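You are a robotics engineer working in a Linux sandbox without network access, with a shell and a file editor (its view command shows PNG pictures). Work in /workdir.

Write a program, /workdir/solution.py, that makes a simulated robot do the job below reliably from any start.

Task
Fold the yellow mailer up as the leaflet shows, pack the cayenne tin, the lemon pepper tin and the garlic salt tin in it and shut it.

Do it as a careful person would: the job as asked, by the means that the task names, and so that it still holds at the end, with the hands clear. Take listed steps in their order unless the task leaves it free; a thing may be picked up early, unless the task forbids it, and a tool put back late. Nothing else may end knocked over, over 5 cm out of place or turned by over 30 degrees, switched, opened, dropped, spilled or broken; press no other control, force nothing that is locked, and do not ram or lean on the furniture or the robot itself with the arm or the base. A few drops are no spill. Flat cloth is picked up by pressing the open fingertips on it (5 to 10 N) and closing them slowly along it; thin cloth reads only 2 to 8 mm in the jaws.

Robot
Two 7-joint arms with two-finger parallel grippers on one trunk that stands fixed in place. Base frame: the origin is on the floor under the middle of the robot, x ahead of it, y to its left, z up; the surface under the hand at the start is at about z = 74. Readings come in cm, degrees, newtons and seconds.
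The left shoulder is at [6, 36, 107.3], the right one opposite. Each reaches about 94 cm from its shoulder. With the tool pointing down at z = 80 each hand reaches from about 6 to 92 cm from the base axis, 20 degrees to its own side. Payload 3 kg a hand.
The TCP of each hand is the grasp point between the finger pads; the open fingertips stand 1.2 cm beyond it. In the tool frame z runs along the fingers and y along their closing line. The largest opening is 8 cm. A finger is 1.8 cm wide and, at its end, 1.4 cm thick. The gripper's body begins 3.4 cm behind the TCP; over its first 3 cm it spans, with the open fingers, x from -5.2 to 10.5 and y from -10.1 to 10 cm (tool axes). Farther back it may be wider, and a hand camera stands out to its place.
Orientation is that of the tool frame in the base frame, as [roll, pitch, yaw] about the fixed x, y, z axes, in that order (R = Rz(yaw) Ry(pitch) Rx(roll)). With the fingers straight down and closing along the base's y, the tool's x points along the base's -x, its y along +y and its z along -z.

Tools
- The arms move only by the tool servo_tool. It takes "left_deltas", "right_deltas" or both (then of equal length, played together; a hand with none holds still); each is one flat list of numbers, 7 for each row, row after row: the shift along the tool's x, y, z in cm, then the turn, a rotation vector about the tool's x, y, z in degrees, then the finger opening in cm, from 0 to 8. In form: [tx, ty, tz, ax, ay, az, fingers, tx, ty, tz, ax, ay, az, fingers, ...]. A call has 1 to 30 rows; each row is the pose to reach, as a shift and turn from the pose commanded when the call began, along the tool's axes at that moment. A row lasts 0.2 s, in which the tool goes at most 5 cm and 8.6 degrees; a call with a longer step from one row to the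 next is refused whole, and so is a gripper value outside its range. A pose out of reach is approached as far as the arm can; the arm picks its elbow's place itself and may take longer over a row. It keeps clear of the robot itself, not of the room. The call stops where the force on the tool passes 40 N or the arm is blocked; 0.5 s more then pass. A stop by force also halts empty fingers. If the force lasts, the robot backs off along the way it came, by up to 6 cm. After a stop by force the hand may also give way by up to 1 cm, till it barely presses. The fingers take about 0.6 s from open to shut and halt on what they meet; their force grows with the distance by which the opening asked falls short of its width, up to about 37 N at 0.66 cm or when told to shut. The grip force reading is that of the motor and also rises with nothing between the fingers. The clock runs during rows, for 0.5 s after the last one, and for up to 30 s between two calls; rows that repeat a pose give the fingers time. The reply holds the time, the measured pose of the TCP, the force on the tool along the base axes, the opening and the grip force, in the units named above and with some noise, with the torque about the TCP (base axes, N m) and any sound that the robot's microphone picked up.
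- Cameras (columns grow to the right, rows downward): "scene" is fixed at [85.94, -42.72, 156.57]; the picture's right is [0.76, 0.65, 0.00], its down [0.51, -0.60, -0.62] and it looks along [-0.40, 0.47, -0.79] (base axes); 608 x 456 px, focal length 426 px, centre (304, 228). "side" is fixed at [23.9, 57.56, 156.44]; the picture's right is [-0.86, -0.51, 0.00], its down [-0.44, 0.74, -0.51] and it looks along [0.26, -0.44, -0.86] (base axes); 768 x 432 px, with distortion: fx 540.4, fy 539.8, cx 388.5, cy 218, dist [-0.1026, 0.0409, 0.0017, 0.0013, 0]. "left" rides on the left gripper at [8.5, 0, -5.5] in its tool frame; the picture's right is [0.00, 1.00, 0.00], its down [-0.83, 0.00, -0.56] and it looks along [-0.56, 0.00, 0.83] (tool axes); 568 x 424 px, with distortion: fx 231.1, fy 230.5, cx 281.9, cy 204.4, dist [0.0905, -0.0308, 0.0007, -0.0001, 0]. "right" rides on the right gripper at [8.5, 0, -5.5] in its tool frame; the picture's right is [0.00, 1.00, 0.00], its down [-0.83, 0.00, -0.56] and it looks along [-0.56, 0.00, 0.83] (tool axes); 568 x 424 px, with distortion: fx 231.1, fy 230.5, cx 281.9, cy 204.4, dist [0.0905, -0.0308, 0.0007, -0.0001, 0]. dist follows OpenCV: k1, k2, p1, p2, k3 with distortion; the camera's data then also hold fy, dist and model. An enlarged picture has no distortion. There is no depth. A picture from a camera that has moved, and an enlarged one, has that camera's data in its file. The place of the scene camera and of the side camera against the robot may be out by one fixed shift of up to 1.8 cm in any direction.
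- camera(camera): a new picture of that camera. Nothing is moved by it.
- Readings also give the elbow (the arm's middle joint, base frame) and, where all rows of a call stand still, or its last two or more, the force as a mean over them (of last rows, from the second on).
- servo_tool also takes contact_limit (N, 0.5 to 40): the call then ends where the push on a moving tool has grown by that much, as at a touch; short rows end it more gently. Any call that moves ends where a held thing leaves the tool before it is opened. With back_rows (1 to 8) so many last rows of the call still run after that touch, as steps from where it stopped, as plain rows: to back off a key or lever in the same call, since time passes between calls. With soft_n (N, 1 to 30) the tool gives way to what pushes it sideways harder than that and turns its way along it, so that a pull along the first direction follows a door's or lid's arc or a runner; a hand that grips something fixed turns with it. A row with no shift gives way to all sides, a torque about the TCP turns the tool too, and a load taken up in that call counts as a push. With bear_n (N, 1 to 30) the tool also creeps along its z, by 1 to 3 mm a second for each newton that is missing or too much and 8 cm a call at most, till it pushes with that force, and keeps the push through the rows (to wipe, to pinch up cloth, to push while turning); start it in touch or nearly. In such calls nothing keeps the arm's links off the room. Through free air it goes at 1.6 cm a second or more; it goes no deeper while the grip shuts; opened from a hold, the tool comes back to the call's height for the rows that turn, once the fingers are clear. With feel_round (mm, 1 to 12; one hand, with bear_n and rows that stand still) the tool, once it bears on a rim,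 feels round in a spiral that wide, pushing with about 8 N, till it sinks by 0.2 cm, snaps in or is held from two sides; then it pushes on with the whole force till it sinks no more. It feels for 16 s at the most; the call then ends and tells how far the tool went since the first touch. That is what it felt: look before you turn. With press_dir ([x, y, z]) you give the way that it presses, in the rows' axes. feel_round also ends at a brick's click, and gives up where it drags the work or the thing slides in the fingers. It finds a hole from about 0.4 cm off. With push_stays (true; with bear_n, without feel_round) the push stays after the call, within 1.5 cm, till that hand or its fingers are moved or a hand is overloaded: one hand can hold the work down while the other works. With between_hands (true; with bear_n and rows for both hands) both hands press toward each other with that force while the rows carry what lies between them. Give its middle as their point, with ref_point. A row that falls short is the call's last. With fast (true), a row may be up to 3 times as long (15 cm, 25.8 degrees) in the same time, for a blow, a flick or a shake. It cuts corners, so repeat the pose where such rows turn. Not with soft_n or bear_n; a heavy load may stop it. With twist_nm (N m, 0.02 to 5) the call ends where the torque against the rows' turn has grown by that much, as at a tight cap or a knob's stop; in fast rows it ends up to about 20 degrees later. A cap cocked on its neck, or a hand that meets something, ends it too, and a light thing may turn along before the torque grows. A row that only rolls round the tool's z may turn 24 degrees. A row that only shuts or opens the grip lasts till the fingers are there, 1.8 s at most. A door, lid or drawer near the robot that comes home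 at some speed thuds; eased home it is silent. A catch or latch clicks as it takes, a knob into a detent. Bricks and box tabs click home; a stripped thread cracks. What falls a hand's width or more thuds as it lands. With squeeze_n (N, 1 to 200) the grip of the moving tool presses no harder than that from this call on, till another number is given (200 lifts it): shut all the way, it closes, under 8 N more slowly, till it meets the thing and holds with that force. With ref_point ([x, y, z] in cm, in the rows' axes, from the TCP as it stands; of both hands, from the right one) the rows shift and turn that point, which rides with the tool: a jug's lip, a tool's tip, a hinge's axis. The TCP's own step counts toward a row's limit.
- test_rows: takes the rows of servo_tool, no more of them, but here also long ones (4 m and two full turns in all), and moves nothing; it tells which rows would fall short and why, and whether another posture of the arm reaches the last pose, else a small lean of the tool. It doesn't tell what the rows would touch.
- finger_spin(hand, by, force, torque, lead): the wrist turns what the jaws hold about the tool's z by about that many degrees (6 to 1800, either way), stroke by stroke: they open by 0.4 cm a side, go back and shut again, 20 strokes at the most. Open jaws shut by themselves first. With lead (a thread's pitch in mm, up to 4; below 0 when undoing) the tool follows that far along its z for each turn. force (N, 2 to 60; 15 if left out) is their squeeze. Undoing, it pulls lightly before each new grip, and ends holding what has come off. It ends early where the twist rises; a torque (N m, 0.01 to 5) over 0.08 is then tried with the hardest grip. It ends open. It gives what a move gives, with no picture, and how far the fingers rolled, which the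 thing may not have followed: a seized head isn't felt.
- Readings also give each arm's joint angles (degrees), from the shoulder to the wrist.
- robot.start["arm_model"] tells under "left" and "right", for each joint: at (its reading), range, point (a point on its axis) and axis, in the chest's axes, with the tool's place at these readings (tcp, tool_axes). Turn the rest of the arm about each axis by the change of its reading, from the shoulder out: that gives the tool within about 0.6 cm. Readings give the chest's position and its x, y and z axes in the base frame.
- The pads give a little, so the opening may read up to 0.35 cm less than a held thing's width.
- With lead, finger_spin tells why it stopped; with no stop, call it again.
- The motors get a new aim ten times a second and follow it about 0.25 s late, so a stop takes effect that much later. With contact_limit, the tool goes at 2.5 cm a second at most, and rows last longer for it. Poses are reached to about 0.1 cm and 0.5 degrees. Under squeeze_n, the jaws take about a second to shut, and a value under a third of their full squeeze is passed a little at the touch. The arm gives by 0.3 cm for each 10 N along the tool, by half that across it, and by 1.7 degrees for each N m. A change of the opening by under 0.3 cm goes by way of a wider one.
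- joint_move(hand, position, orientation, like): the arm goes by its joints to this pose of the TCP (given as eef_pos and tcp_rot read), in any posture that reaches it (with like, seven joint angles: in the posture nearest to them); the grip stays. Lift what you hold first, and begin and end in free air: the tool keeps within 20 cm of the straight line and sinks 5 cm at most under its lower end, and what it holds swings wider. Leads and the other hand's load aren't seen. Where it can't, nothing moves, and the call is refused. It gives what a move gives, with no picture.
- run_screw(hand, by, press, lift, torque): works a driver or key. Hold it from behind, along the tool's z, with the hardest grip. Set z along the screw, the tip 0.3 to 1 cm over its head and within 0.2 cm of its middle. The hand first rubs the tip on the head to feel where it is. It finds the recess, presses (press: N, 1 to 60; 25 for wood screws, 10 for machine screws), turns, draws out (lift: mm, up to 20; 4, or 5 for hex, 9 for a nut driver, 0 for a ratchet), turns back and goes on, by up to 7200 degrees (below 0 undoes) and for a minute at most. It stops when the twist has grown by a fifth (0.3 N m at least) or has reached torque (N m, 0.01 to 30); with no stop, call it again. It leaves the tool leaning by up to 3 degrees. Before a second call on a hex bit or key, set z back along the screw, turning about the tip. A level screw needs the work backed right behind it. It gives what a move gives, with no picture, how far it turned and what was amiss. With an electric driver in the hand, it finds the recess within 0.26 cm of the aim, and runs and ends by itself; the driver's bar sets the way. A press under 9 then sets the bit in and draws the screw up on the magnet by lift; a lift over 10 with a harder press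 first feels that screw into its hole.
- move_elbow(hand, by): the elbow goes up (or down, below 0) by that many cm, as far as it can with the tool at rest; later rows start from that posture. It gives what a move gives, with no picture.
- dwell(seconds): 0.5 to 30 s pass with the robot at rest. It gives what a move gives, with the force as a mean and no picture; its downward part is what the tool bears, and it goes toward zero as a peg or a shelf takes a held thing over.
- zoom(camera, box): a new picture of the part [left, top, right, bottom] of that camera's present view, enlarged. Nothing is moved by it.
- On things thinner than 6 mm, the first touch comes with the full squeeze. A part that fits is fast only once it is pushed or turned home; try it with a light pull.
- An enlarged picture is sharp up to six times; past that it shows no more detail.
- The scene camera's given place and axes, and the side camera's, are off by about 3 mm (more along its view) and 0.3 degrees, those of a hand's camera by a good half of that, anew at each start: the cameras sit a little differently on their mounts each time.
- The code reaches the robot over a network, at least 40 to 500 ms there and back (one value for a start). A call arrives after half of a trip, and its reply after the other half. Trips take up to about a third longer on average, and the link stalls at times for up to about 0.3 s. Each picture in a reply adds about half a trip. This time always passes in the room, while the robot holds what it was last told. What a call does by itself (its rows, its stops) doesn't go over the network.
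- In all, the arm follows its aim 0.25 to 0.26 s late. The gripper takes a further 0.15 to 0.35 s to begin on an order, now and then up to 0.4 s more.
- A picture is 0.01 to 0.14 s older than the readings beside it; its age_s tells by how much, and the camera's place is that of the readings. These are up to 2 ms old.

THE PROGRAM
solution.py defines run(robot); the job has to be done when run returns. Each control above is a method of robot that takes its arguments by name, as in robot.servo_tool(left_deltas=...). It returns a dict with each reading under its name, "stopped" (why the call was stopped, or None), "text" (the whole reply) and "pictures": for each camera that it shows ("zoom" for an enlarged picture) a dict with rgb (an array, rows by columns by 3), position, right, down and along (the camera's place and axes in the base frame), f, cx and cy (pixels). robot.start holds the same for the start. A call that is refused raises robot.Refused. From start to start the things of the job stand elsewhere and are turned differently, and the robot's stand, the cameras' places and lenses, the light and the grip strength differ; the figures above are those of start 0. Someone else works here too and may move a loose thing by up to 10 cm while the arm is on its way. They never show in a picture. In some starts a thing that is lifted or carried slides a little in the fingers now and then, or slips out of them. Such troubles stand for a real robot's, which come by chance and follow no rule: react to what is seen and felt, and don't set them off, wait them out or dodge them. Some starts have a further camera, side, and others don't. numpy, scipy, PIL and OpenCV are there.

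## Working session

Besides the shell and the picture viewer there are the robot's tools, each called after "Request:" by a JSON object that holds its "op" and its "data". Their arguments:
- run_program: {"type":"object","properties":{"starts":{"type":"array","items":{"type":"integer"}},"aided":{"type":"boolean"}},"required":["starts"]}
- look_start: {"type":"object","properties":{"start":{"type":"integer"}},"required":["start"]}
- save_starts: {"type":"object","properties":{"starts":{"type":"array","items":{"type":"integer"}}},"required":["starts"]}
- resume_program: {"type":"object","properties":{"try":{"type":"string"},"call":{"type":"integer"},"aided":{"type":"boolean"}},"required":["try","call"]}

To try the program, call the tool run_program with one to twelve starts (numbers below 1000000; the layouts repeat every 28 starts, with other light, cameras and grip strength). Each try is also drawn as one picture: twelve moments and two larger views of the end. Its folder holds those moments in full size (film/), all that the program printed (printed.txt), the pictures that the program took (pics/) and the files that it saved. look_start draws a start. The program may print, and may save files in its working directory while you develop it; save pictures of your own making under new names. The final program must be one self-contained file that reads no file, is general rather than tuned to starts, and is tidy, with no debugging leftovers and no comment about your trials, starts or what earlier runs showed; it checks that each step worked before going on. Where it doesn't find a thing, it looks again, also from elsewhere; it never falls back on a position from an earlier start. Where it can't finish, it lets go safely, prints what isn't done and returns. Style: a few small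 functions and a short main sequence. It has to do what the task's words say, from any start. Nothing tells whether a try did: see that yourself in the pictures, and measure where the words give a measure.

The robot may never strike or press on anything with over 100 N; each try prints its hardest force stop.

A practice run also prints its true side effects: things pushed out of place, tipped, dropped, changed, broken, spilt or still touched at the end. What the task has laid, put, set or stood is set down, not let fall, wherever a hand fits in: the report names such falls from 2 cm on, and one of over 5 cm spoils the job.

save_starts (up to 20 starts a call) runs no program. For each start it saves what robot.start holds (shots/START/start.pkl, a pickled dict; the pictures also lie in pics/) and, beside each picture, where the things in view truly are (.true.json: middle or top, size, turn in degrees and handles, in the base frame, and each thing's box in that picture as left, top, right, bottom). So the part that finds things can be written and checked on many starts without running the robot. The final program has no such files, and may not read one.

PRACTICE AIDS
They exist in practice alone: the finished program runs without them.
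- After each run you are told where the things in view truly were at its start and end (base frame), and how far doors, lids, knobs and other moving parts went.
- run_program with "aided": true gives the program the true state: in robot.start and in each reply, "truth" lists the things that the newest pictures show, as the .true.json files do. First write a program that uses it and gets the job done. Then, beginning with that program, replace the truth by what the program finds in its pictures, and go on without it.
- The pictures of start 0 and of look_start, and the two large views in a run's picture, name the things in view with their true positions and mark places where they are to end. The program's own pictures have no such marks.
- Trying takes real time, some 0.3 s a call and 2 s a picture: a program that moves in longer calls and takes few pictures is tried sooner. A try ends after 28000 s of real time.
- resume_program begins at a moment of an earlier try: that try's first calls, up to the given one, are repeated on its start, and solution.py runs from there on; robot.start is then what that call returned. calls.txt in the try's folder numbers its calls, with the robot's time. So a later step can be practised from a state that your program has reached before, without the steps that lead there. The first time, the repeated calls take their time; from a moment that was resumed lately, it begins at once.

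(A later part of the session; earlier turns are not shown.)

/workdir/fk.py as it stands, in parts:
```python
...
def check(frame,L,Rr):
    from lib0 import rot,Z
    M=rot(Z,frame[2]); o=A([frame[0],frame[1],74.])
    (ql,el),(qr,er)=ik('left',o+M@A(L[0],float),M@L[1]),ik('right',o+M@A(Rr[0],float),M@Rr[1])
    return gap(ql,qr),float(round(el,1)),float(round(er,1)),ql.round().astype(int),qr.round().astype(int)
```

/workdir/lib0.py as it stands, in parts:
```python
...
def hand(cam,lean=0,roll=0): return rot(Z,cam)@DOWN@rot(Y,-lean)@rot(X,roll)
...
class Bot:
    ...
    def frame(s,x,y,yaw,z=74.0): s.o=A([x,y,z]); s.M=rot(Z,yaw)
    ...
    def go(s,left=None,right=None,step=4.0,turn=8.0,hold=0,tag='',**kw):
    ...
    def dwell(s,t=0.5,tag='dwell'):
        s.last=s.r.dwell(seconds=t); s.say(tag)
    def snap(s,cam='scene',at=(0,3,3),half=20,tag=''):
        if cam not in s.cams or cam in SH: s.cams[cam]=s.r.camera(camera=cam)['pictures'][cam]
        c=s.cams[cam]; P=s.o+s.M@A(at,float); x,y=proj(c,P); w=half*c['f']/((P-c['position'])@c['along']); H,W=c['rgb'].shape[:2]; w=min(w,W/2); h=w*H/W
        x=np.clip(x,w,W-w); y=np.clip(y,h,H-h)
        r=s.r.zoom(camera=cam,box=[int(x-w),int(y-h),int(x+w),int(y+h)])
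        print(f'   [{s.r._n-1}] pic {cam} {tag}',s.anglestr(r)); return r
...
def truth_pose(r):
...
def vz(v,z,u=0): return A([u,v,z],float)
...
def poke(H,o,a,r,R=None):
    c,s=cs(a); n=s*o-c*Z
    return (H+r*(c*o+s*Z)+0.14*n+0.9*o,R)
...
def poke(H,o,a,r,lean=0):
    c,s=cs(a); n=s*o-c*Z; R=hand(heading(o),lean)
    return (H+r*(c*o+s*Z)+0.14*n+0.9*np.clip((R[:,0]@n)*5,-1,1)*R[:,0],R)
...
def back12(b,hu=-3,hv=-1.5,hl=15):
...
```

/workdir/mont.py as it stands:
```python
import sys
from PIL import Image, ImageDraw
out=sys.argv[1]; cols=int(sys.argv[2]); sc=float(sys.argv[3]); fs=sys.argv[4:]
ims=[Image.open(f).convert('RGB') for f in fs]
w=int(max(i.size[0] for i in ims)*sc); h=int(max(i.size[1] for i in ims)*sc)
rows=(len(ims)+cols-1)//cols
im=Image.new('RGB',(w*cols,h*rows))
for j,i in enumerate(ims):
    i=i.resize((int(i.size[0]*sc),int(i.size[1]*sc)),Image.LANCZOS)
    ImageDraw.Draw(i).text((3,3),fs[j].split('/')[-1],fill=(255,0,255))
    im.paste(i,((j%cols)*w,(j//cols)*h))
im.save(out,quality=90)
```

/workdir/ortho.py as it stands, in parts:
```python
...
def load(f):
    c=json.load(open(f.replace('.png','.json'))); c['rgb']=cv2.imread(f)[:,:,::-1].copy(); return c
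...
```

```bash
cd /workdir; ls; cat lib0.py; cat mk.sh; cat last.sh
```

```text
c.py
fitgap.py
fk.py
gapdata.pkl
geo.py
job.tmp
last.sh
lay.py
lib0.py
mk.sh
mont.py
ortho.py
pics
runs
shots
solution.py
start0
summ.py
tab.py
import numpy as np, cv2, time
from scipy.spatial.transform import Rotation as Ro
A=np.array
np.set_printoptions(suppress=True)
def unit(v): v=A(v,float); return v/np.linalg.norm(v)
def rot(ax,deg): return Ro.from_rotvec(unit(ax)*np.radians(deg)).as_matrix()
def cs(a): return np.cos(np.radians(a)),np.sin(np.radians(a))
def heading(o): return np.degrees(np.arctan2(o[1],o[0]))
def wrap(a,mid=0): return (a-mid+180)%360-180+mid
X,Y,Z=np.eye(3)
DOWN=np.diag([1.,-1,-1])
def hand(cam,lean=0,roll=0): return rot(Z,cam)@DOWN@rot(Y,-lean)@rot(X,roll)
def tilt(R,toward,deg): return rot(np.cross(Z,[*cs(toward),0]),deg)@R
def split(R):
    ax=np.cross(-Z,R[:,2]); n=np.linalg.norm(ax); sw=ax/n*np.arctan2(n,-R[2,2]) if n>1e-9 else ax
    return heading((Ro.from_rotvec(-sw).as_matrix()@R)[:,0]),sw
def join(tw,sw): return Ro.from_rotvec(sw).as_matrix()@rot(Z,tw)@DOWN
def proj(c,P):
    d=A(P,float)-c['position']; z=d@c['along']; x=d@c['right']/z; y=d@c['down']/z
    if 'dist' in c:
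        k1,k2,p1,p2,k3=c['dist']; r2=x*x+y*y; k=1+k1*r2+k2*r2*r2
        x,y=x*k+2*p1*x*y+p2*(r2+2*x*x), y*k+p1*(r2+2*y*y)+2*p2*x*y
    return c['cx']+c['f']*x, c['cy']+c.get('fy',c['f'])*y
SH={'left':A([6,36,107.3]),'right':A([6,-36,107.3])}
class Bot:
    joints=False; verbose=True
    def __init__(s,robot):
        s.r=robot; s.last=robot.start; s.o=np.zeros(3); s.M=np.eye(3); s.cmd={}; s.var={}; s.cams=dict(robot.start.get('pictures') or {})
        if 'left_eef_pos' not in s.last: s.last=robot.dwell(seconds=0.5)
        for h in SH: s.sync(h); s.cmd[h][2]=float(np.clip(s.last[h+'_grip_width'],0,8))
    def frame(s,x,y,yaw,z=74.0): s.o=A([x,y,z]); s.M=rot(Z,yaw)
    def meas(s,h):
        R=Ro.from_euler('xyz',s.last[h+'_tcp_rot'],degrees=True).as_matrix(); return A(s.last[h+'_eef_pos']),R
    def sync(s,h):
        p,R=s.meas(h); s.cmd[h]=[p,R,s.cmd[h][2] if h in s.cmd else 8.0]; s.var[h]=3.
    def pose(s,h):
        p,R,g=s.cmd[h]; return s.M.T@(p+1.2*R[:,2]-s.o), s.M.T@R, g
    def tip(s,h):
        p,R=s.meas(h); return s.M.T@(p+1.2*R[:,2]-s.o)
    def force(s,h): return s.M.T@A(s.last[h+'_force'])
    def turn(s,h,R0,R1,t1):
        a,b=split(R0)[0],split(R1)[0]; d=wrap(b-a)
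        if abs(d)<50: return d
        j7=s.last[h+'_joint angles'][6]; sg=1 if h=='left' else -1
        daz=heading(t1-SH[h])-heading(s.meas(h)[0]-SH[h]); d0=wrap(a-split(s.meas(h)[1])[0])
        return min((d,d-360,d+360),key=lambda x:abs(j7+sg*(d0+x-daz)+45))
    def go(s,left=None,right=None,step=4.0,turn=8.0,hold=0,tag='',**kw):
        paths={h:([w] if isinstance(w,tuple) else list(w)) for h,w in (('left',left),('right',right)) if w is not None}
        n=max(len(w) for w in paths.values()); rows={h:[] for h in paths}; cur={h:list(s.cmd[h]) for h in paths}
        for i in range(n):
            tg={};k=1
            for h,w in paths.items():
                t,R,g=(tuple(w[min(i,len(w)-1)])+(None,None))[:3]
                R0=cur[h][1]; R=R0 if R is None else s.M@R; g=cur[h][2] if g is None else g
                t0=cur[h][0]+1.2*R0[:,2]; t=t0 if t is None else s.o+s.M@A(t,float)
                a,sw=split(R0); da=s.turn(h,R0,R,t); ds=split(R)[1]-sw
                tg[h]=(t0,t,a,da,sw,ds,g); k=max(k,int(np.ceil(np.linalg.norm(t-t0)/step-1e-6)),int(np.ceil((np.degrees(np.linalg.norm(ds))+abs(da))/turn-1e-6)))
            for h,(t0,t,a,da,sw,ds,g) in tg.items():
                for f in np.arange(1,k+1)/k:
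                    R=join(a+da*f,sw+ds*f); rows[h].append([t0+(t-t0)*f-1.2*R[:,2],R,g])
                cur[h]=rows[h][-1]
        for h in rows: rows[h]+= [rows[h][-1]]*hold
        for a in range(0,len(rows[h]),30):
            args={}
            for h in rows:
                p0,R0,_=s.cmd[h]
                args[h+'_deltas']=[float(x) for p,R,g in rows[h][a:a+30] for x in (*(R0.T@(p-p0)),*Ro.from_matrix(R0.T@R).as_rotvec(degrees=True),g)]
            s.last=s.r.servo_tool(**args,**kw)
            for h in rows: s.cmd[h]=list(rows[h][a:a+30][-1])
            why=s.last['stopped'] or ('short' if 'short by' in s.last['text'] else None)
            if why or 'bear_n' in kw or 'soft_n' in kw:
                for h in (s.cmd if s.last['stopped'] else rows): s.sync(h)
            else:
                for h in rows:
                    if np.linalg.norm(s.force(h))<1.5 and s.tip(h)[2]>0.8:
                        k=s.var[h]/(s.var[h]+1); s.var[h]*=1-k; p,R=s.meas(h)
                        s.cmd[h][0]=s.cmd[h][0]+k*(p-s.cmd[h][0]); s.cmd[h][1]=Ro.from_rotvec(k*Ro.from_matrix(R@s.cmd[h][1].T).as_rotvec()).as_matrix()@s.cmd[h][1]
            if why: break
        s.say(tag,list(rows),why)
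        if why and s.strict and 'contact_limit' not in kw: raise Halt
        return why
    strict=True
    def say(s,tag,hs=('left','right'),why=None):
        extra=[l for l in s.last['text'].split('\n') if not l.startswith(('left_','right_','chest','time','stops so')) and 'joints allow' not in l]
        if tag or extra:
            o=[]
            for h in hs:
                e=np.degrees(Ro.from_matrix(s.meas(h)[1].T@s.cmd[h][1]).magnitude()); d=s.tip(h)-s.pose(h)[0]
                o.append(f"{h[0].upper()}{np.round(s.tip(h),2)}"+(f" d{np.round(d,2)}" if np.abs(d).max()>0.15 else '')+(f" rot{e:.1f}" if e>1 else '')+(f" F{np.round(s.force(h),1)}" if np.abs(s.force(h)).max()>1.2 else '')+(f" g{s.last[h+'_grip_width']}" if abs(s.last[h+'_grip_width']-s.cmd[h][2])>0.05 else '')+(' q%s'%np.round(s.last[h+'_joint angles']).astype(int) if s.joints or why else ''))
            print(f"[{s.r._n-1}] {tag}",*o,*[e[:200] for e in extra],s.anglestr(s.last) if s.verbose else '')
    def dwell(s,t=0.5,tag='dwell'):
        s.last=s.r.dwell(seconds=t); s.say(tag)
    def snap(s,cam='scene',at=(0,3,3),half=20,tag=''):
        if cam not in s.cams or cam in SH: s.cams[cam]=s.r.camera(camera=cam)['pictures'][cam]
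        c=s.cams[cam]; P=s.o+s.M@A(at,float); x,y=proj(c,P); w=half*c['f']/((P-c['position'])@c['along']); H,W=c['rgb'].shape[:2]; w=min(w,W/2); h=w*H/W
        x=np.clip(x,w,W-w); y=np.clip(y,h,H-h)
        r=s.r.zoom(camera=cam,box=[int(x-w),int(y-h),int(x+w),int(y+h)])
        print(f'   [{s.r._n-1}] pic {cam} {tag}',s.anglestr(r)); return r
    shown={}
    def anglestr(s,r):
        o=[]
        for t in r.get('truth') or []:
            if 'now' in t: k=''.join(w[0] for w in t['name'].split()[2:])+('' if 'wing' not in t['name'] else 'g'); v='%d'%round(t['now'])
            elif t['name']=='yellow mailer': k='M'; v='%.1f,%.1f,%.1f'%truth_pose(r)+(f" tilt{t['tilt']}" if t['tilt'] else '')
            else: continue
            if s.shown.get(k,'0')!=v: o.append(k+'='+v); s.shown[k]=v
        return ' '.join(sorted(o))
class Halt(Exception): pass
def truth_pose(r):
    th={t['name'].replace('yellow mailer','').strip():t for t in r['truth']}
    loc={'front wall':(0,-5.15),'back wall':(0,5.15),'left outer wall':(-9.82,0),'right outer wall':(9.82,0)}
    a=[(0,0)];q=[th['']['centre'][:2]]
    for n,p in loc.items():
        if n in th: a.append(p); q.append(th[n]['pivot'][:2])
    for s,sg in (('left',-1),('right',1)):
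        if s+' wall top' in th and s+' outer wall' in th and abs(th[s+' outer wall']['now'])<3: a.append((15.74*sg,0)); q.append(th[s+' wall top']['pivot'][:2])
    if len(a)<2: return (*q[0],th['']['yaw'])
    a=A(a,float)@[1,1j]; q=A(q)@[1,1j]; e=np.sum((q-q.mean())*np.conj(a-a.mean())); e/=abs(e); o=q.mean()-e*a.mean()
    return o.real,o.imag,np.degrees(np.angle(e))
def touch(R,point,n,half=(0.9,1.4)):
    n=A(n,float); c=-sum(np.clip((R[:,i]@n)*6,-1,1)*half[i]*R[:,i] for i in (0,1))
    return A(point,float)-c
def chain(angles,lens,v0=5.15):
    p=A([0,v0,0.14]); a=0
    for t,l in zip(angles,lens):
        a+=t; c,s=cs(a); p=p+l*A([0,c,s])
    return p,A([0,s,-c])
def vz(v,z,u=0): return A([u,v,z],float)
def edge_pt(H,o,a,r,below):
    c,s=cs(a); return H+(r*c+0.14*s+0.9)*o+(r*s-0.14*c-below)*Z
def poke(H,o,a,r,R=None):
    c,s=cs(a); n=s*o-c*Z
    return (H+r*(c*o+s*Z)+0.14*n+0.9*o,R)
def run(robot):
    b=Bot(robot)
    try: job(b,robot)
    except Halt:
        print('HALT'); b.snap('side'); b.snap('scene')
def poke(H,o,a,r,lean=0):
    c,s=cs(a); n=s*o-c*Z; R=hand(heading(o),lean)
    return (H+r*(c*o+s*Z)+0.14*n+0.9*np.clip((R[:,0]@n)*5,-1,1)*R[:,0],R)
def press(b,h,n=10,d=(0,0,-1),rows=6):
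    b.go(**{h:(None,)},hold=rows,bear_n=n,push_stays=True,press_dir=[float(x) for x in b.pose(h)[1].T@A(d,float)],tag='bear')
def press(b,h,n=9,d=(0,0,-1),rows=7):
    for i in range(3):
        try: b.go(**{h:(None,)},hold=rows,bear_n=n,push_stays=True,press_dir=[float(x) for x in b.pose(h)[1].T@A(d,float)],tag='bear'); return
        except Halt: pass
    raise Halt
def rest(H,o,a,r,lean,d):
    c,s=cs(a); R=hand(heading(o),lean); C=H+r*(c*o+s*Z)+0.14*(s*o-c*Z)
    return (C+0.9*R[:,0]+d*R[:,2],R)
def knee(a,l,s,lean):
    H=vz(5.15,0.14); c,sn=cs(a); return poke(H+5.91*(c*Y+sn*Z),Y,a+l,s,lean)
def back12(b,hu=-3,hv=-1.5,hl=15):
    RL=hand(90); RR=hand(-90,hl); H=vz(5.15,0.14); o=Y; L=21.15
    b.go(left=((0,27.8,12),RL,4),right=((hu,hv,12),RR,6))
    b.go(left=((0,27.8,0.8),),right=((hu,hv,1.0),))
    G=lambda w,**k: b.go(left=w,**k)
    press(b,'right',10)
    G(((0,27.4,0.03),),step=0.2)
    p=b.pose('left')[0]
    for i in range(9):
        p=p-0.07*Y; G((p,),hold=1)
        if b.force('left')[1]>5: break
    G([(p+edge_pt(H,o,x,L-0.015*x-0.0016*max(x-16,0)**2,0.1)-edge_pt(H,o,0,L,0.1),) for x in np.linspace(0,31,9)[1:]],hold=8,tag='arc')
    G([(b.pose('left')[0]+2.5*Y,),(vz(28.5,5),hand(90,20)),(vz(28.5,0.6),),(vz(27.1,0.6),)],step=2,tag='under')
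    G([rest(H,o,a,21.35,l,d) for a,l,d in ((7,27,1.4),(10,35,2),(15,42,2.3),(22,48,2.3),(30,50,2.3),(45,50,2.3))],step=1.5,tag='rest')
    G([knee(a,28,12.5,50) for a in (35,55,80)],step=1.5,tag='poke')
    G([knee(a,l,s,45) for a,l,s in ((72,24,8),(66,20,4),(62,15,1.5))],step=1.5,tag='slide')
def flift(b,h,H,o,L,amax,u=0,g=4,shrink=0.004,lean=0,n=5,cam=None):
    G=lambda w,**k: b.go(**{h:w},**k)
    e=H+(L+1.1)*o; e[2]=0.03
    G((e,),step=0.25)
    p=b.pose(h)[0]
    for i in range(9):
        p=p-0.07*o; G((p,),hold=1)
        if b.force(h)@o>n: break
    b.say('pre',[h])
    for a0,a1 in ((0,amax/3),(amax/3,amax*2/3),(amax*2/3,amax)):
        G([(p+edge_pt(H,o,x,L-shrink*x,0.1)-edge_pt(H,o,0,L,0.1),) for x in np.linspace(a0,a1,6)[1:]],tag='arc %d'%a1)
def pinch(H,o,a,r,ha=None,side=1):
    c,s=cs(a); ha=a if ha is None else ha
    return H+r*(c*o+s*Z), tilt(hand(heading(o)+90*side),heading(o),90-ha)
#!/bin/bash
cat /workdir/lib0.py - > /workdir/solution.py
#!/bin/bash
# last.sh N cols scale : montage of the last N program pictures of the newest run
d=$(ls -d runs/* | tail -1); python3 mont.py pics/b.jpg ${2:-2} ${3:-1} $(ls $d/pics/*.png | grep -v '/000_' | tail -${1:-2})
```

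```bash
cd /workdir; cat fk.py; ls start0/pics; ls shots/14 shots/14/pics 2>/dev/null
```

```text
import numpy as np, pickle
from scipy.spatial.transform import Rotation as Ro
AM=pickle.load(open('/workdir/shots/25/start.pkl','rb'))['arm_model']
def fk(h,q,am=AM):
    m=am[h]; R=np.eye(3); t=np.array([0,0,107.3]); P=[];Ax=[]
    for p,a,q0,qq in zip(m['point'],m['axis'],m['at'],q):
        p=np.array(p);a=np.array(a)/np.linalg.norm(a); P.append(R@p+t); Ax.append(R@a)
        r=Ro.from_rotvec(a*np.radians(qq-q0)).as_matrix(); t=t+R@(p-r@p); R=R@r
    return np.array(P),np.array(Ax),R@m['tcp']+t,R@np.array(m['tool_axes']).T
A=np.array
Q0={'left':A([5.,10,2,115,0,52,6]),'right':A([15.,5,5,120,0,53,17])}
def ik(h,tip,R,q=None,n=60):
    q=(Q0[h] if q is None else q).astype(float).copy(); rg=A(AM[h]['range'])
    tgt=A(tip)-1.2*R[:,2]
    for i in range(n):
        P,Ax,t,Rc=fk(h,q); e=np.r_[tgt-t,20*Ro.from_matrix(R@Rc.T).as_rotvec()]
        if np.abs(e).max()<0.01: break
        J=np.vstack([np.cross(Ax,t-P).T,20*Ax.T]); d=J.T@np.linalg.solve(J@J.T+4*np.eye(6),e)
        d*=min(1,0.25/np.abs(d).max()); q+=np.degrees(d); q[:6]=np.clip(q[:6],rg[:6,0],rg[:6,1])
    q[6]=(q[6]+225)%360-225
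    return q,np.abs(e).max()
def spheres(h,q):
    P,Ax,t,R=fk(h,q); W=P[5]; y=Ax[5]*(-1 if h=='left' else 1); f=Ax[4]*np.sign(Ax[4]@(W-P[3])); x,yy,z=R.T; tip=t+1.2*z
    caps=[(P[3]-5*Ax[3],P[3]+5*Ax[3],6.5),(W-36*f,W-23*f,6),(W-22*f+4*y,W-5*f+8.5*y,4),(W,W+8.5*y,5.2),(W,tip-21.9*z,5),(tip-26*z,tip-14*z,4.8),
      (tip-14*z,tip-14*z+6*yy,3.2),(tip-7.6*z-7.5*yy,tip-7.6*z+7.5*yy,3),(tip-7.3*z+9*x,tip-12*z+4*x,1.9),(tip-1.2*z,tip-5*z,1.2),(tip-8*z-3.6*x,tip-8*z-3*x,1.6)]
    return A([[*(a+(b-a)*s),r] for a,b,r in caps for s in np.linspace(0,1,6)])
def gap(ql,qr):
    a,b=spheres('left',ql)[:42],spheres('right',qr)[:42]
    d=np.linalg.norm(a[:,None,:3]-b[None,:,:3],axis=2)-a[:,None,3]-b[None,:,3]; i=np.unravel_index(d.argmin(),d.shape); return float(round(d.min(),1)),int(i[0]//6),int(i[1]//6)
def check(frame,L,Rr):
    from lib0 import rot,Z
    M=rot(Z,frame[2]); o=A([frame[0],frame[1],74.])
    (ql,el),(qr,er)=ik('left',o+M@A(L[0],float),M@L[1]),ik('right',o+M@A(Rr[0],float),M@Rr[1])
    return gap(ql,qr),float(round(el,1)),float(round(er,1)),ql.round().astype(int),qr.round().astype(int)
000_left.json
000_left.png
000_right.json
000_right.png
000_scene.json
000_scene.png
000_side.json
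000_side.png
shots/14:
pics
start.pkl

shots/14/pics:
000_left.json
000_left.png
000_left.true.json
000_right.json
000_right.png
000_right.true.json
000_scene.json
000_scene.png
000_scene.true.json
000_side.json
000_side.png
000_side.true.json
```

View /workdir/start0/pics/000_scene.png

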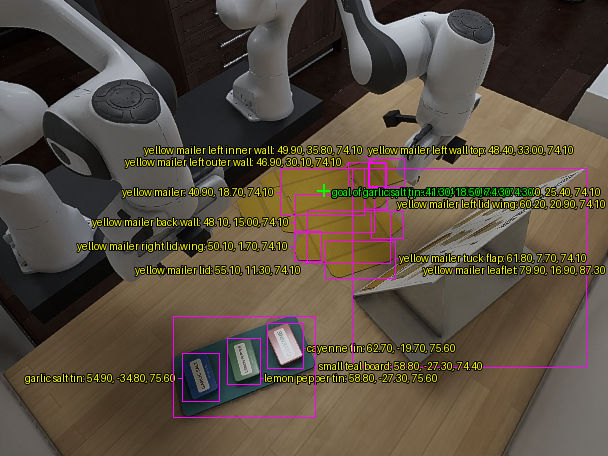

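```bash
cd /workdir; python3 - <<'E'
import json
t=json.load(open('shots/14/pics/000_scene.true.json'))
th=t if isinstance(t,list) else t.get('things',t)
for x in th: print(json.dumps(x)[:420])
E
ls pics | head -50; tail -40 solution.py
```

```text
{"name": "yellow mailer", "centre": [52.2, 21.9, 74.1], "size": [19.6, 10.3, 0.3], "yaw": -23.0, "tilt": 0, "foot_top_z": [74.0, 74.3], "box": [225, 256, 338, 340]}
{"name": "cayenne tin", "centre": [47.2, -18.7, 75.6], "size": [7.8, 4.9, 1.6], "yaw": -105.0, "tilt": 0, "foot_top_z": [74.8, 76.4], "box": [361, 176, 395, 200]}
{"name": "yellow mailer inside", "top": [52.4, 22.3, 74.3], "size": [15.2, 7.6], "yaw": -23.0}
{"name": "lemon pepper tin", "centre": [55.3, -21.3, 75.6], "size": [7.8, 4.9, 1.6], "yaw": -110.0, "tilt": 0, "foot_top_z": [74.8, 76.4], "box": [333, 164, 367, 187]}
{"name": "garlic salt tin", "centre": [63.4, -24.0, 75.6], "size": [7.8, 4.9, 1.6], "yaw": -104.0, "tilt": 0, "foot_top_z": [74.8, 76.4], "box": [309, 153, 340, 175]}
{"name": "yellow mailer back wall", "centre": [55.3, 29.4, 74.1], "moves": "turns", "axis": [0.92, -0.39, 0.0], "pivot": [54.2, 26.7, 74.1], "now": -0.0, "shut_open": [90.0, 0.0], "box": [199, 280, 292, 358]}
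{"name": "yellow mailer right back ear", "centre": [66.1, 24.7, 74.1], "handles": [[67.5, 23.7, 74.1]], "moves": "turns", "axis": [-0.39, -0.92, 0.0], "pivot": [64.1, 25.8, 74.1], "now": 0.0, "shut_open": [90.0, 0.0], "box": [194, 269, 225, 294]}
{"name": "yellow mailer right lid wing", "centre": [68.4, 32.6, 74.1], "handles": [[70.7, 32.7, 74.1]], "moves": "turns", "axis": [-0.39, -0.92, 0.0], "pivot": [66.4, 33.2, 74.1], "now": 0.0, "shut_open": [90.0, 0.0], "box": [151, 293, 200, 322]}
{"name": "yellow mailer lid", "centre": [58.4, 36.7, 74.1], "moves": "turns", "axis": [0.92, -0.39, 0.0], "pivot": [56.5, 32.1, 74.1], "now": -0.0, "shut_open": [90.0, 0.0], "box": [152, 297, 261, 391]}
{"name": "yellow mailer right outer wall", "centre": [64.0, 17.0, 74.1], "moves": "turns", "axis": [-0.39, -0.92, 0.0], "pivot": [61.3, 18.1, 74.1], "now": -0.0, "shut_open": [90.0, 0.0], "box": [208, 242, 268, 279]}
{"name": "yellow mailer right wall top", "centre": [67.0, 15.7, 74.1], "moves": "turns", "axis": [-0.39, -0.92, 0.0], "pivot": [66.7, 15.9, 74.1], "now": -0.0, "shut_open": [90.0, 0.0], "box": [208, 242, 249, 263]}
{"name": "yellow mailer tuck flap", "centre": [61.3, 43.7, 74.1], "handles": [[62.0, 45.4, 74.1]], "moves": "turns", "axis": [0.92, -0.39, 0.0], "pivot": [60.3, 41.3, 74.1], "now": -0.0, "shut_open": [90.0, 0.0], "box": [128, 326, 206, 404]}
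{"name": "yellow mailer right inner wall", "centre": [70.0, 14.5, 74.1], "handles": [[72.0, 13.7, 74.1]], "moves": "turns", "axis": [-0.39, -0.92, 0.0], "pivot": [67.3, 15.6, 74.1], "now": -0.0, "shut_open": [90.0, 0.0], "box": [194, 230, 248, 262]}
{"name": "yellow mailer left back ear", "centre": [44.4, 33.8, 74.1], "handles": [[42.7, 34.1, 74.1]], "moves": "turns", "axis": [0.39, 0.92, 0.0], "pivot": [46.6, 33.1, 74.1], "now": 0.0, "shut_open": [90.0, 0.0], "box": [265, 339, 308, 370]}
{"name": "yellow mailer left lid wing", "centre": [48.4, 40.9, 74.1], "handles": [[46.9, 42.7, 74.1]], "moves": "turns", "axis": [0.39, 0.92, 0.0], "pivot": [50.3, 39.9, 74.1], "now": 0.0, "shut_open": [90.0, 0.0], "box": [212, 355, 264, 403]}
{"name": "yellow mailer front wall", "centre": [49.1, 14.5, 74.1], "moves": "turns", "axis": [-0.92, 0.39, 0.0], "pivot": [50.2, 17.2, 74.1], "now": 0.0, "shut_open": [90.0, 0.0], "box": [270, 245, 359, 308]}
a.jpg
b.jpg
ov0.jpg
ov1.jpg
    G([knee(a,28,12.5,50) for a in (35,55,80)],step=1.5,tag='poke')
    G([knee(a,l,s,45) for a,l,s in ((72,24,8),(66,20,4),(62,15,1.5))],step=1.5,tag='slide')
def flift(b,h,H,o,L,amax,u=0,g=4,shrink=0.004,lean=0,n=5,cam=None):
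    G=lambda w,**k: b.go(**{h:w},**k)
    e=H+(L+1.1)*o; e[2]=0.03
    G((e,),step=0.25)
    p=b.pose(h)[0]
    for i in range(9):
        p=p-0.07*o; G((p,),hold=1)
        if b.force(h)@o>n: break
    b.say('pre',[h])
    for a0,a1 in ((0,amax/3),(amax/3,amax*2/3),(amax*2/3,amax)):
        G([(p+edge_pt(H,o,x,L-shrink*x,0.1)-edge_pt(H,o,0,L,0.1),) for x in np.linspace(a0,a1,6)[1:]],tag='arc %d'%a1)
def pinch(H,o,a,r,ha=None,side=1):
    c,s=cs(a); ha=a if ha is None else ha
    return H+r*(c*o+s*Z), tilt(hand(heading(o)+90*side),heading(o),90-ha)
def job(b,robot):
    b.frame(*truth_pose(robot.start))
    H=vz(-5.15,0.14); o=Y; L=31.45
    b.go(left=((0,27.8,12),hand(90),4),right=((-2,-7.3,12),hand(-90,15),6))
    b.go(left=((0,27.8,0.8),),right=((-2,-7.3,1.0),))
    G=lambda w,**k: b.go(left=w,**k)
    press(b,'right',11)
    G(((0,27.4,0.04),),step=0.25)
    p=b.pose('left')[0]
    for i in range(9):
        p=p-0.07*Y; G((p,),hold=1)
        if b.force('left')[1]>4: break
    b.say('pre'); a0=0
    for a in (12,20,26,32):
        G([(p+edge_pt(H,o,x,L-0.001*x*x-0.006*max(x-24,0)**2,0.1)-edge_pt(H,o,0,L,0.1),) for x in np.linspace(a0,a,4)[1:]],tag='arc %d'%a); a0=a
    b.dwell(2)
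    G([(b.pose('left')[0]+2.5*Y,),(vz(28.5,5),hand(90,20)),(vz(28.5,0.6),),(vz(27.1,0.6),)],step=2,tag='under')
    G([rest(H,o,a,31.6-0.0006*a*a,l,d) for a,l,d in ((5,27,1.4),(7,35,2),(10,42,2.3),(15,48,2.3),(22,50,2.3),(32,50,2.3))],step=1.5,tag='rest')
    for a in (45,60,75,88): G(poke(H,o,a,28,50),step=2,tag='poke %d'%a)
    b.dwell(2); b.snap('scene',(0,0,12),30)
    G([poke(H,o,a,28,50) for a in (75,60,45)],step=2,tag='back')
    G((vz(30,20),),tag='away')
    b.go(right=((-2,-7.3,3),),step=0.5,tag='up'); b.go(right=((-2,-14,12),),tag='up')
    b.snap('scene',(0,0,5),30)
```

```bash
cd /workdir; cat > c.py <<'E'
from lib0 import *
from fk import check
H=vz(5.15,0.14)
for fr in ((52.2,21.9,-23),(50,22,0),(45,22,0),(50,22,-15)):
  for a,l in ((62,45),(90,45),(120,42),(145,35)):
    print(fr,a,check(fr,poke(H,Y,a,5,l),((-3,-1.5,0.3),hand(-90,25)))[:3])
E
python3 c.py
./mk.sh <<'E'
def job(b,robot):
    b.frame(*truth_pose(robot.start))
    back12(b,hu=-1,hl=24)
    H=vz(5.15,0.14)
    G=lambda w,**k: b.go(left=w,**k)
    G([poke(H,Y,a,r,45) for a,r in ((62,5.0),(75,5),(90,5))],step=1,tag='90')
    for a,l in ((105,44),(120,42),(132,38),(143,35)): G([poke(H,Y,a,5,l)],step=0.5,tag='%d'%a)
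    b.dwell(4); b.snap('scene',(0,0,8),25)
    G([poke(H,Y,a,5,l) for a,l in ((130,38),(110,43),(90,45),(70,45))],step=1,tag='back')
    G((vz(16,5),),tag='away')
    b.go(right=((-1,-1.5,2),),step=0.5,tag='up'); b.go(right=((-1,-8,10),),tag='up')
    b.dwell(2); b.snap('scene',(0,0,8),25)
E
```

```text
(52.2, 21.9, -23) 62 ((16.2, 5, 5), 0.0, 0.0)
(52.2, 21.9, -23) 90 ((13.9, 5, 5), 0.0, 0.0)
(52.2, 21.9, -23) 120 ((10.9, 5, 5), 0.0, 0.0)
(52.2, 21.9, -23) 145 ((6.7, 3, 4), 0.0, 0.0)
(50, 22, 0) 62 ((16.2, 5, 5), 0.0, 0.0)
(50, 22, 0) 90 ((13.9, 5, 5), 0.0, 0.0)
(50, 22, 0) 120 ((10.9, 5, 5), 0.0, 0.0)
(50, 22, 0) 145 ((6.9, 3, 4), 0.0, 0.0)
(45, 22, 0) 62 ((16.2, 5, 5), 0.0, 0.0)
(45, 22, 0) 90 ((13.9, 5, 5), 0.0, 0.0)
(45, 22, 0) 120 ((10.9, 5, 5), 0.0, 0.0)
(45, 22, 0) 145 ((7.3, 5, 5), 0.0, 0.0)
(50, 22, -15) 62 ((16.2, 5, 5), 0.0, 0.0)
(50, 22, -15) 90 ((13.9, 5, 5), 0.0, 0.0)
(50, 22, -15) 120 ((10.9, 5, 5), 0.0, 0.0)
(50, 22, -15) 145 ((6.9, 3, 4), 0.0, 0.0)
```

Request:
{"op": "run_program", "data": {"starts": [14], "aided": true}}

```text
start 14: the program ran to its end; ended at 53 s after 29 calls; force stops 0; side effects: none; picture: runs/048_start14/film.png
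truly, at the start (base frame, cm): yellow mailer middle [52.2, 21.9, 74.1], turned -23.0 degrees; cayenne tin middle [47.2, -18.7, 75.6], turned -105.0 degrees; yellow mailer inside top [52.4, 22.3, 74.3], turned -23.0 degrees; lemon pepper tin middle [55.3, -21.3, 75.6], turned -110.0 degrees; garlic salt tin middle [63.4, -24.0, 75.6], turned -104.0 degrees; yellow mailer back wall middle [55.3, 29.4, 74.1], turned to -0.0 degrees (shut 90.0, open 0.0); yellow mailer right back ear middle [66.1, 24.7, 74.1], turned to 0.0 degrees (shut 90.0, open 0.0); yellow mailer right lid wing middle [68.4, 32.6, 74.1], turned to 0.0 degrees (shut 90.0, open 0.0); yellow mailer lid middle [58.4, 36.7, 74.1], turned to -0.0 degrees (shut 90.0, open 0.0); yellow mailer right outer wall middle [64.0, 17.0, 74.1], turned to -0.0 degrees (shut 90.0, open 0.0); yellow mailer right wall top middle [67.0, 15.7, 74.1], turned to -0.0 degrees (shut 90.0, open 0.0); yellow mailer tuck flap middle [61.3, 43.7, 74.1], turned to -0.0 degrees (shut 90.0, open 0.0); yellow mailer right inner wall middle [70.0, 14.5, 74.1], turned to -0.0 degrees (shut 90.0, open 0.0); yellow mailer left back ear middle [44.4, 33.8, 74.1], turned to 0.0 degrees (shut 90.0, open 0.0); yellow mailer left lid wing middle [48.4, 40.9, 74.1], turned to 0.0 degrees (shut 90.0, open 0.0); yellow mailer front wall middle [49.1, 14.5, 74.1], turned to 0.0 degrees (shut 90.0, open 0.0)
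truly, at the end (base frame, cm): yellow mailer middle [52.2, 21.6, 74.1], turned -23.0 degrees; cayenne tin middle [47.2, -18.7, 75.6], turned -105.0 degrees; yellow mailer inside top [52.3, 21.9, 74.3], turned -23.0 degrees; lemon pepper tin middle [55.3, -21.3, 75.6], turned -110.0 degrees; yellow mailer lid middle [56.1, 30.8, 83.8], turned to -17.6 degrees (shut 90.0, open 0.0); yellow mailer tuck flap middle [57.8, 35.0, 89.8], turned to -0.3 degrees (shut 90.0, open 0.0); yellow mailer front wall middle [49.0, 14.1, 74.2], turned to 0.9 degrees (shut 90.0, open 0.0); yellow mailer back wall middle [54.5, 27.2, 77.0], turned to 71.1 degrees (shut 90.0, open 0.0); yellow mailer left lid wing middle [46.1, 35.0, 83.8], turned to -0.0 degrees (shut 90.0, open 0.0); yellow mailer right lid wing middle [66.1, 26.6, 83.8], turned to -0.0 degrees (shut 90.0, open 0.0); yellow mailer left front ear middle [38.2, 18.8, 74.2], turned to 0.0 degrees (shut 90.0, open 0.0); yellow mailer left back ear middle [43.7, 31.7, 76.8], turned to 0.0 degrees (shut 90.0, open 0.0); yellow mailer right back ear middle [65.3, 22.6, 76.8], turned to 0.0 degrees (shut 90.0, open 0.0); yellow mailer right front ear middle [59.9, 9.7, 74.2], turned to 0.0 degrees (shut 90.0, open 0.0); yellow mailer left outer wall middle [40.4, 26.6, 74.2], turned to 0.0 degrees (shut 90.0, open 0.0); yellow mailer right outer wall middle [63.9, 16.6, 74.2], turned to 0.1 degrees (shut 90.0, open 0.0)
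truly, parts that move: yellow mailer back wall turns from 90 (shut) to 0 (open) degrees: -0 at the start, -0 to 131.8 on the way, 71.1 at the end; yellow mailer right back ear turns from 90 (shut) to 0 (open) degrees: 0 at the start, 0 to 0 on the way, 0 at the end; yellow mailer right lid wing turns from 90 (shut) to 0 (open) degrees: 0 at the start, 0 to 0 on the way, -0 at the end; yellow mailer lid turns from 90 (shut) to 0 (open) degrees: -0 at the start, -41.6 to 33.1 on the way, -17.6 at the end; yellow mailer right outer wall turns from 90 (shut) to 0 (open) degrees: -0 at the start, -0 to 0.2 on the way, 0.1 at the end; yellow mailer right wall top turns from 90 (shut) to 0 (open) degrees: -0 at the start, -0 to -0 on the way, -0 at the end; yellow mailer tuck flap turns from 90 (shut) to 0 (open) degrees: -0 at the start, -0.3 to 7.8 on the way, -0.3 at the end; yellow mailer right inner wall turns from 90 (shut) to 0 (open) degrees: -0 at the start, -0 to -0 on the way, -0 at the end
[3] bear R[-0.94 -1.44  0.65] F[-0.  -2.3 10. ] M=52.2,22.0,-22.6
[12] arc L[ 0.05 23.43 10.61] d[0.05 0.17 0.09] F[1.3 5.4 3. ] M=52.2,21.9,-22.8 bw=5 l=33 tf=8
[13] under L[-0.06 27.03  0.42] d[-0.06 -0.07 -0.18] M=52.3,22.0,-22.6 bw=0 l=9 tf=1
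[14] rest L[-0.13 19.31 12.86] F[-0.2  1.2 -0.3] M=52.3,22.0,-22.7 tilt1 bw=21 fw=1 l=32 tf=2
[15] poke L[-0.1   3.08 17.16] F[-1.   1.5 -0.8] M=52.3,22.0,-22.7 bw=76 l=33
[16] slide L[-0.04  9.02  6.03] F[ 0.   2.  -0.4] bw=62 l=20 tf=1
[17] 90 L[-0.01  6.45  5.37] d[-0.01  0.53  0.87] F[-4.7  6.5 23.9] M=52.2,21.9,-22.7 bw=84 l=17
[18] 105 L[-0.01  4.76  4.39] F[0.2 2.7 2.7] bw=104 l=16
[19] 120 L[-0.02  3.88  4.04] d[-0.02  0.44  0.1 ] F[-1.5  7.2  3.7] bw=115 l=3 tf=0
[20] 132 L[0.04 3.05 3.79] d[0.04 0.53 0.32] F[-1.1 10.5  6.3] M=52.2,21.7,-22.8 bw=124 l=-18
[21] 143 L[0.11 2.21 3.46] d[0.11 0.84 0.29] F[-0.2 17.7  4.3] M=52.2,21.4,-22.9 bw=132 l=-40
[22] dwell L[0.13 2.17 3.44] d[0.13 0.8  0.27] F[-1.1 15.5  5.3] R[-0.82 -1.8   0.65] d[ 0.12 -0.36  0.  ] F[  0.6 -13.3   8.8] l=-42
   [23] pic scene  
[24] back L[0.02 7.55 4.18] M=52.2,21.5,-23.0 bw=85 l=-18
[25] away L[-0.1  15.96  4.99] F[-1.7 -0.1 -0.3] M=52.2,21.6,-23.0 bw=71
[26] up R[-1.08 -1.53  1.43] 
[27] up R[-0.98 -7.95  9.79] M=52.2,21.6,-22.8
[28] dwell L[-0.08 15.94  4.98] R[-0.97 -7.95  9.78] 
   [29] pic scene
```

```bash
cd /workdir; ./last.sh 2 2 1
```

```text
(no output)
```

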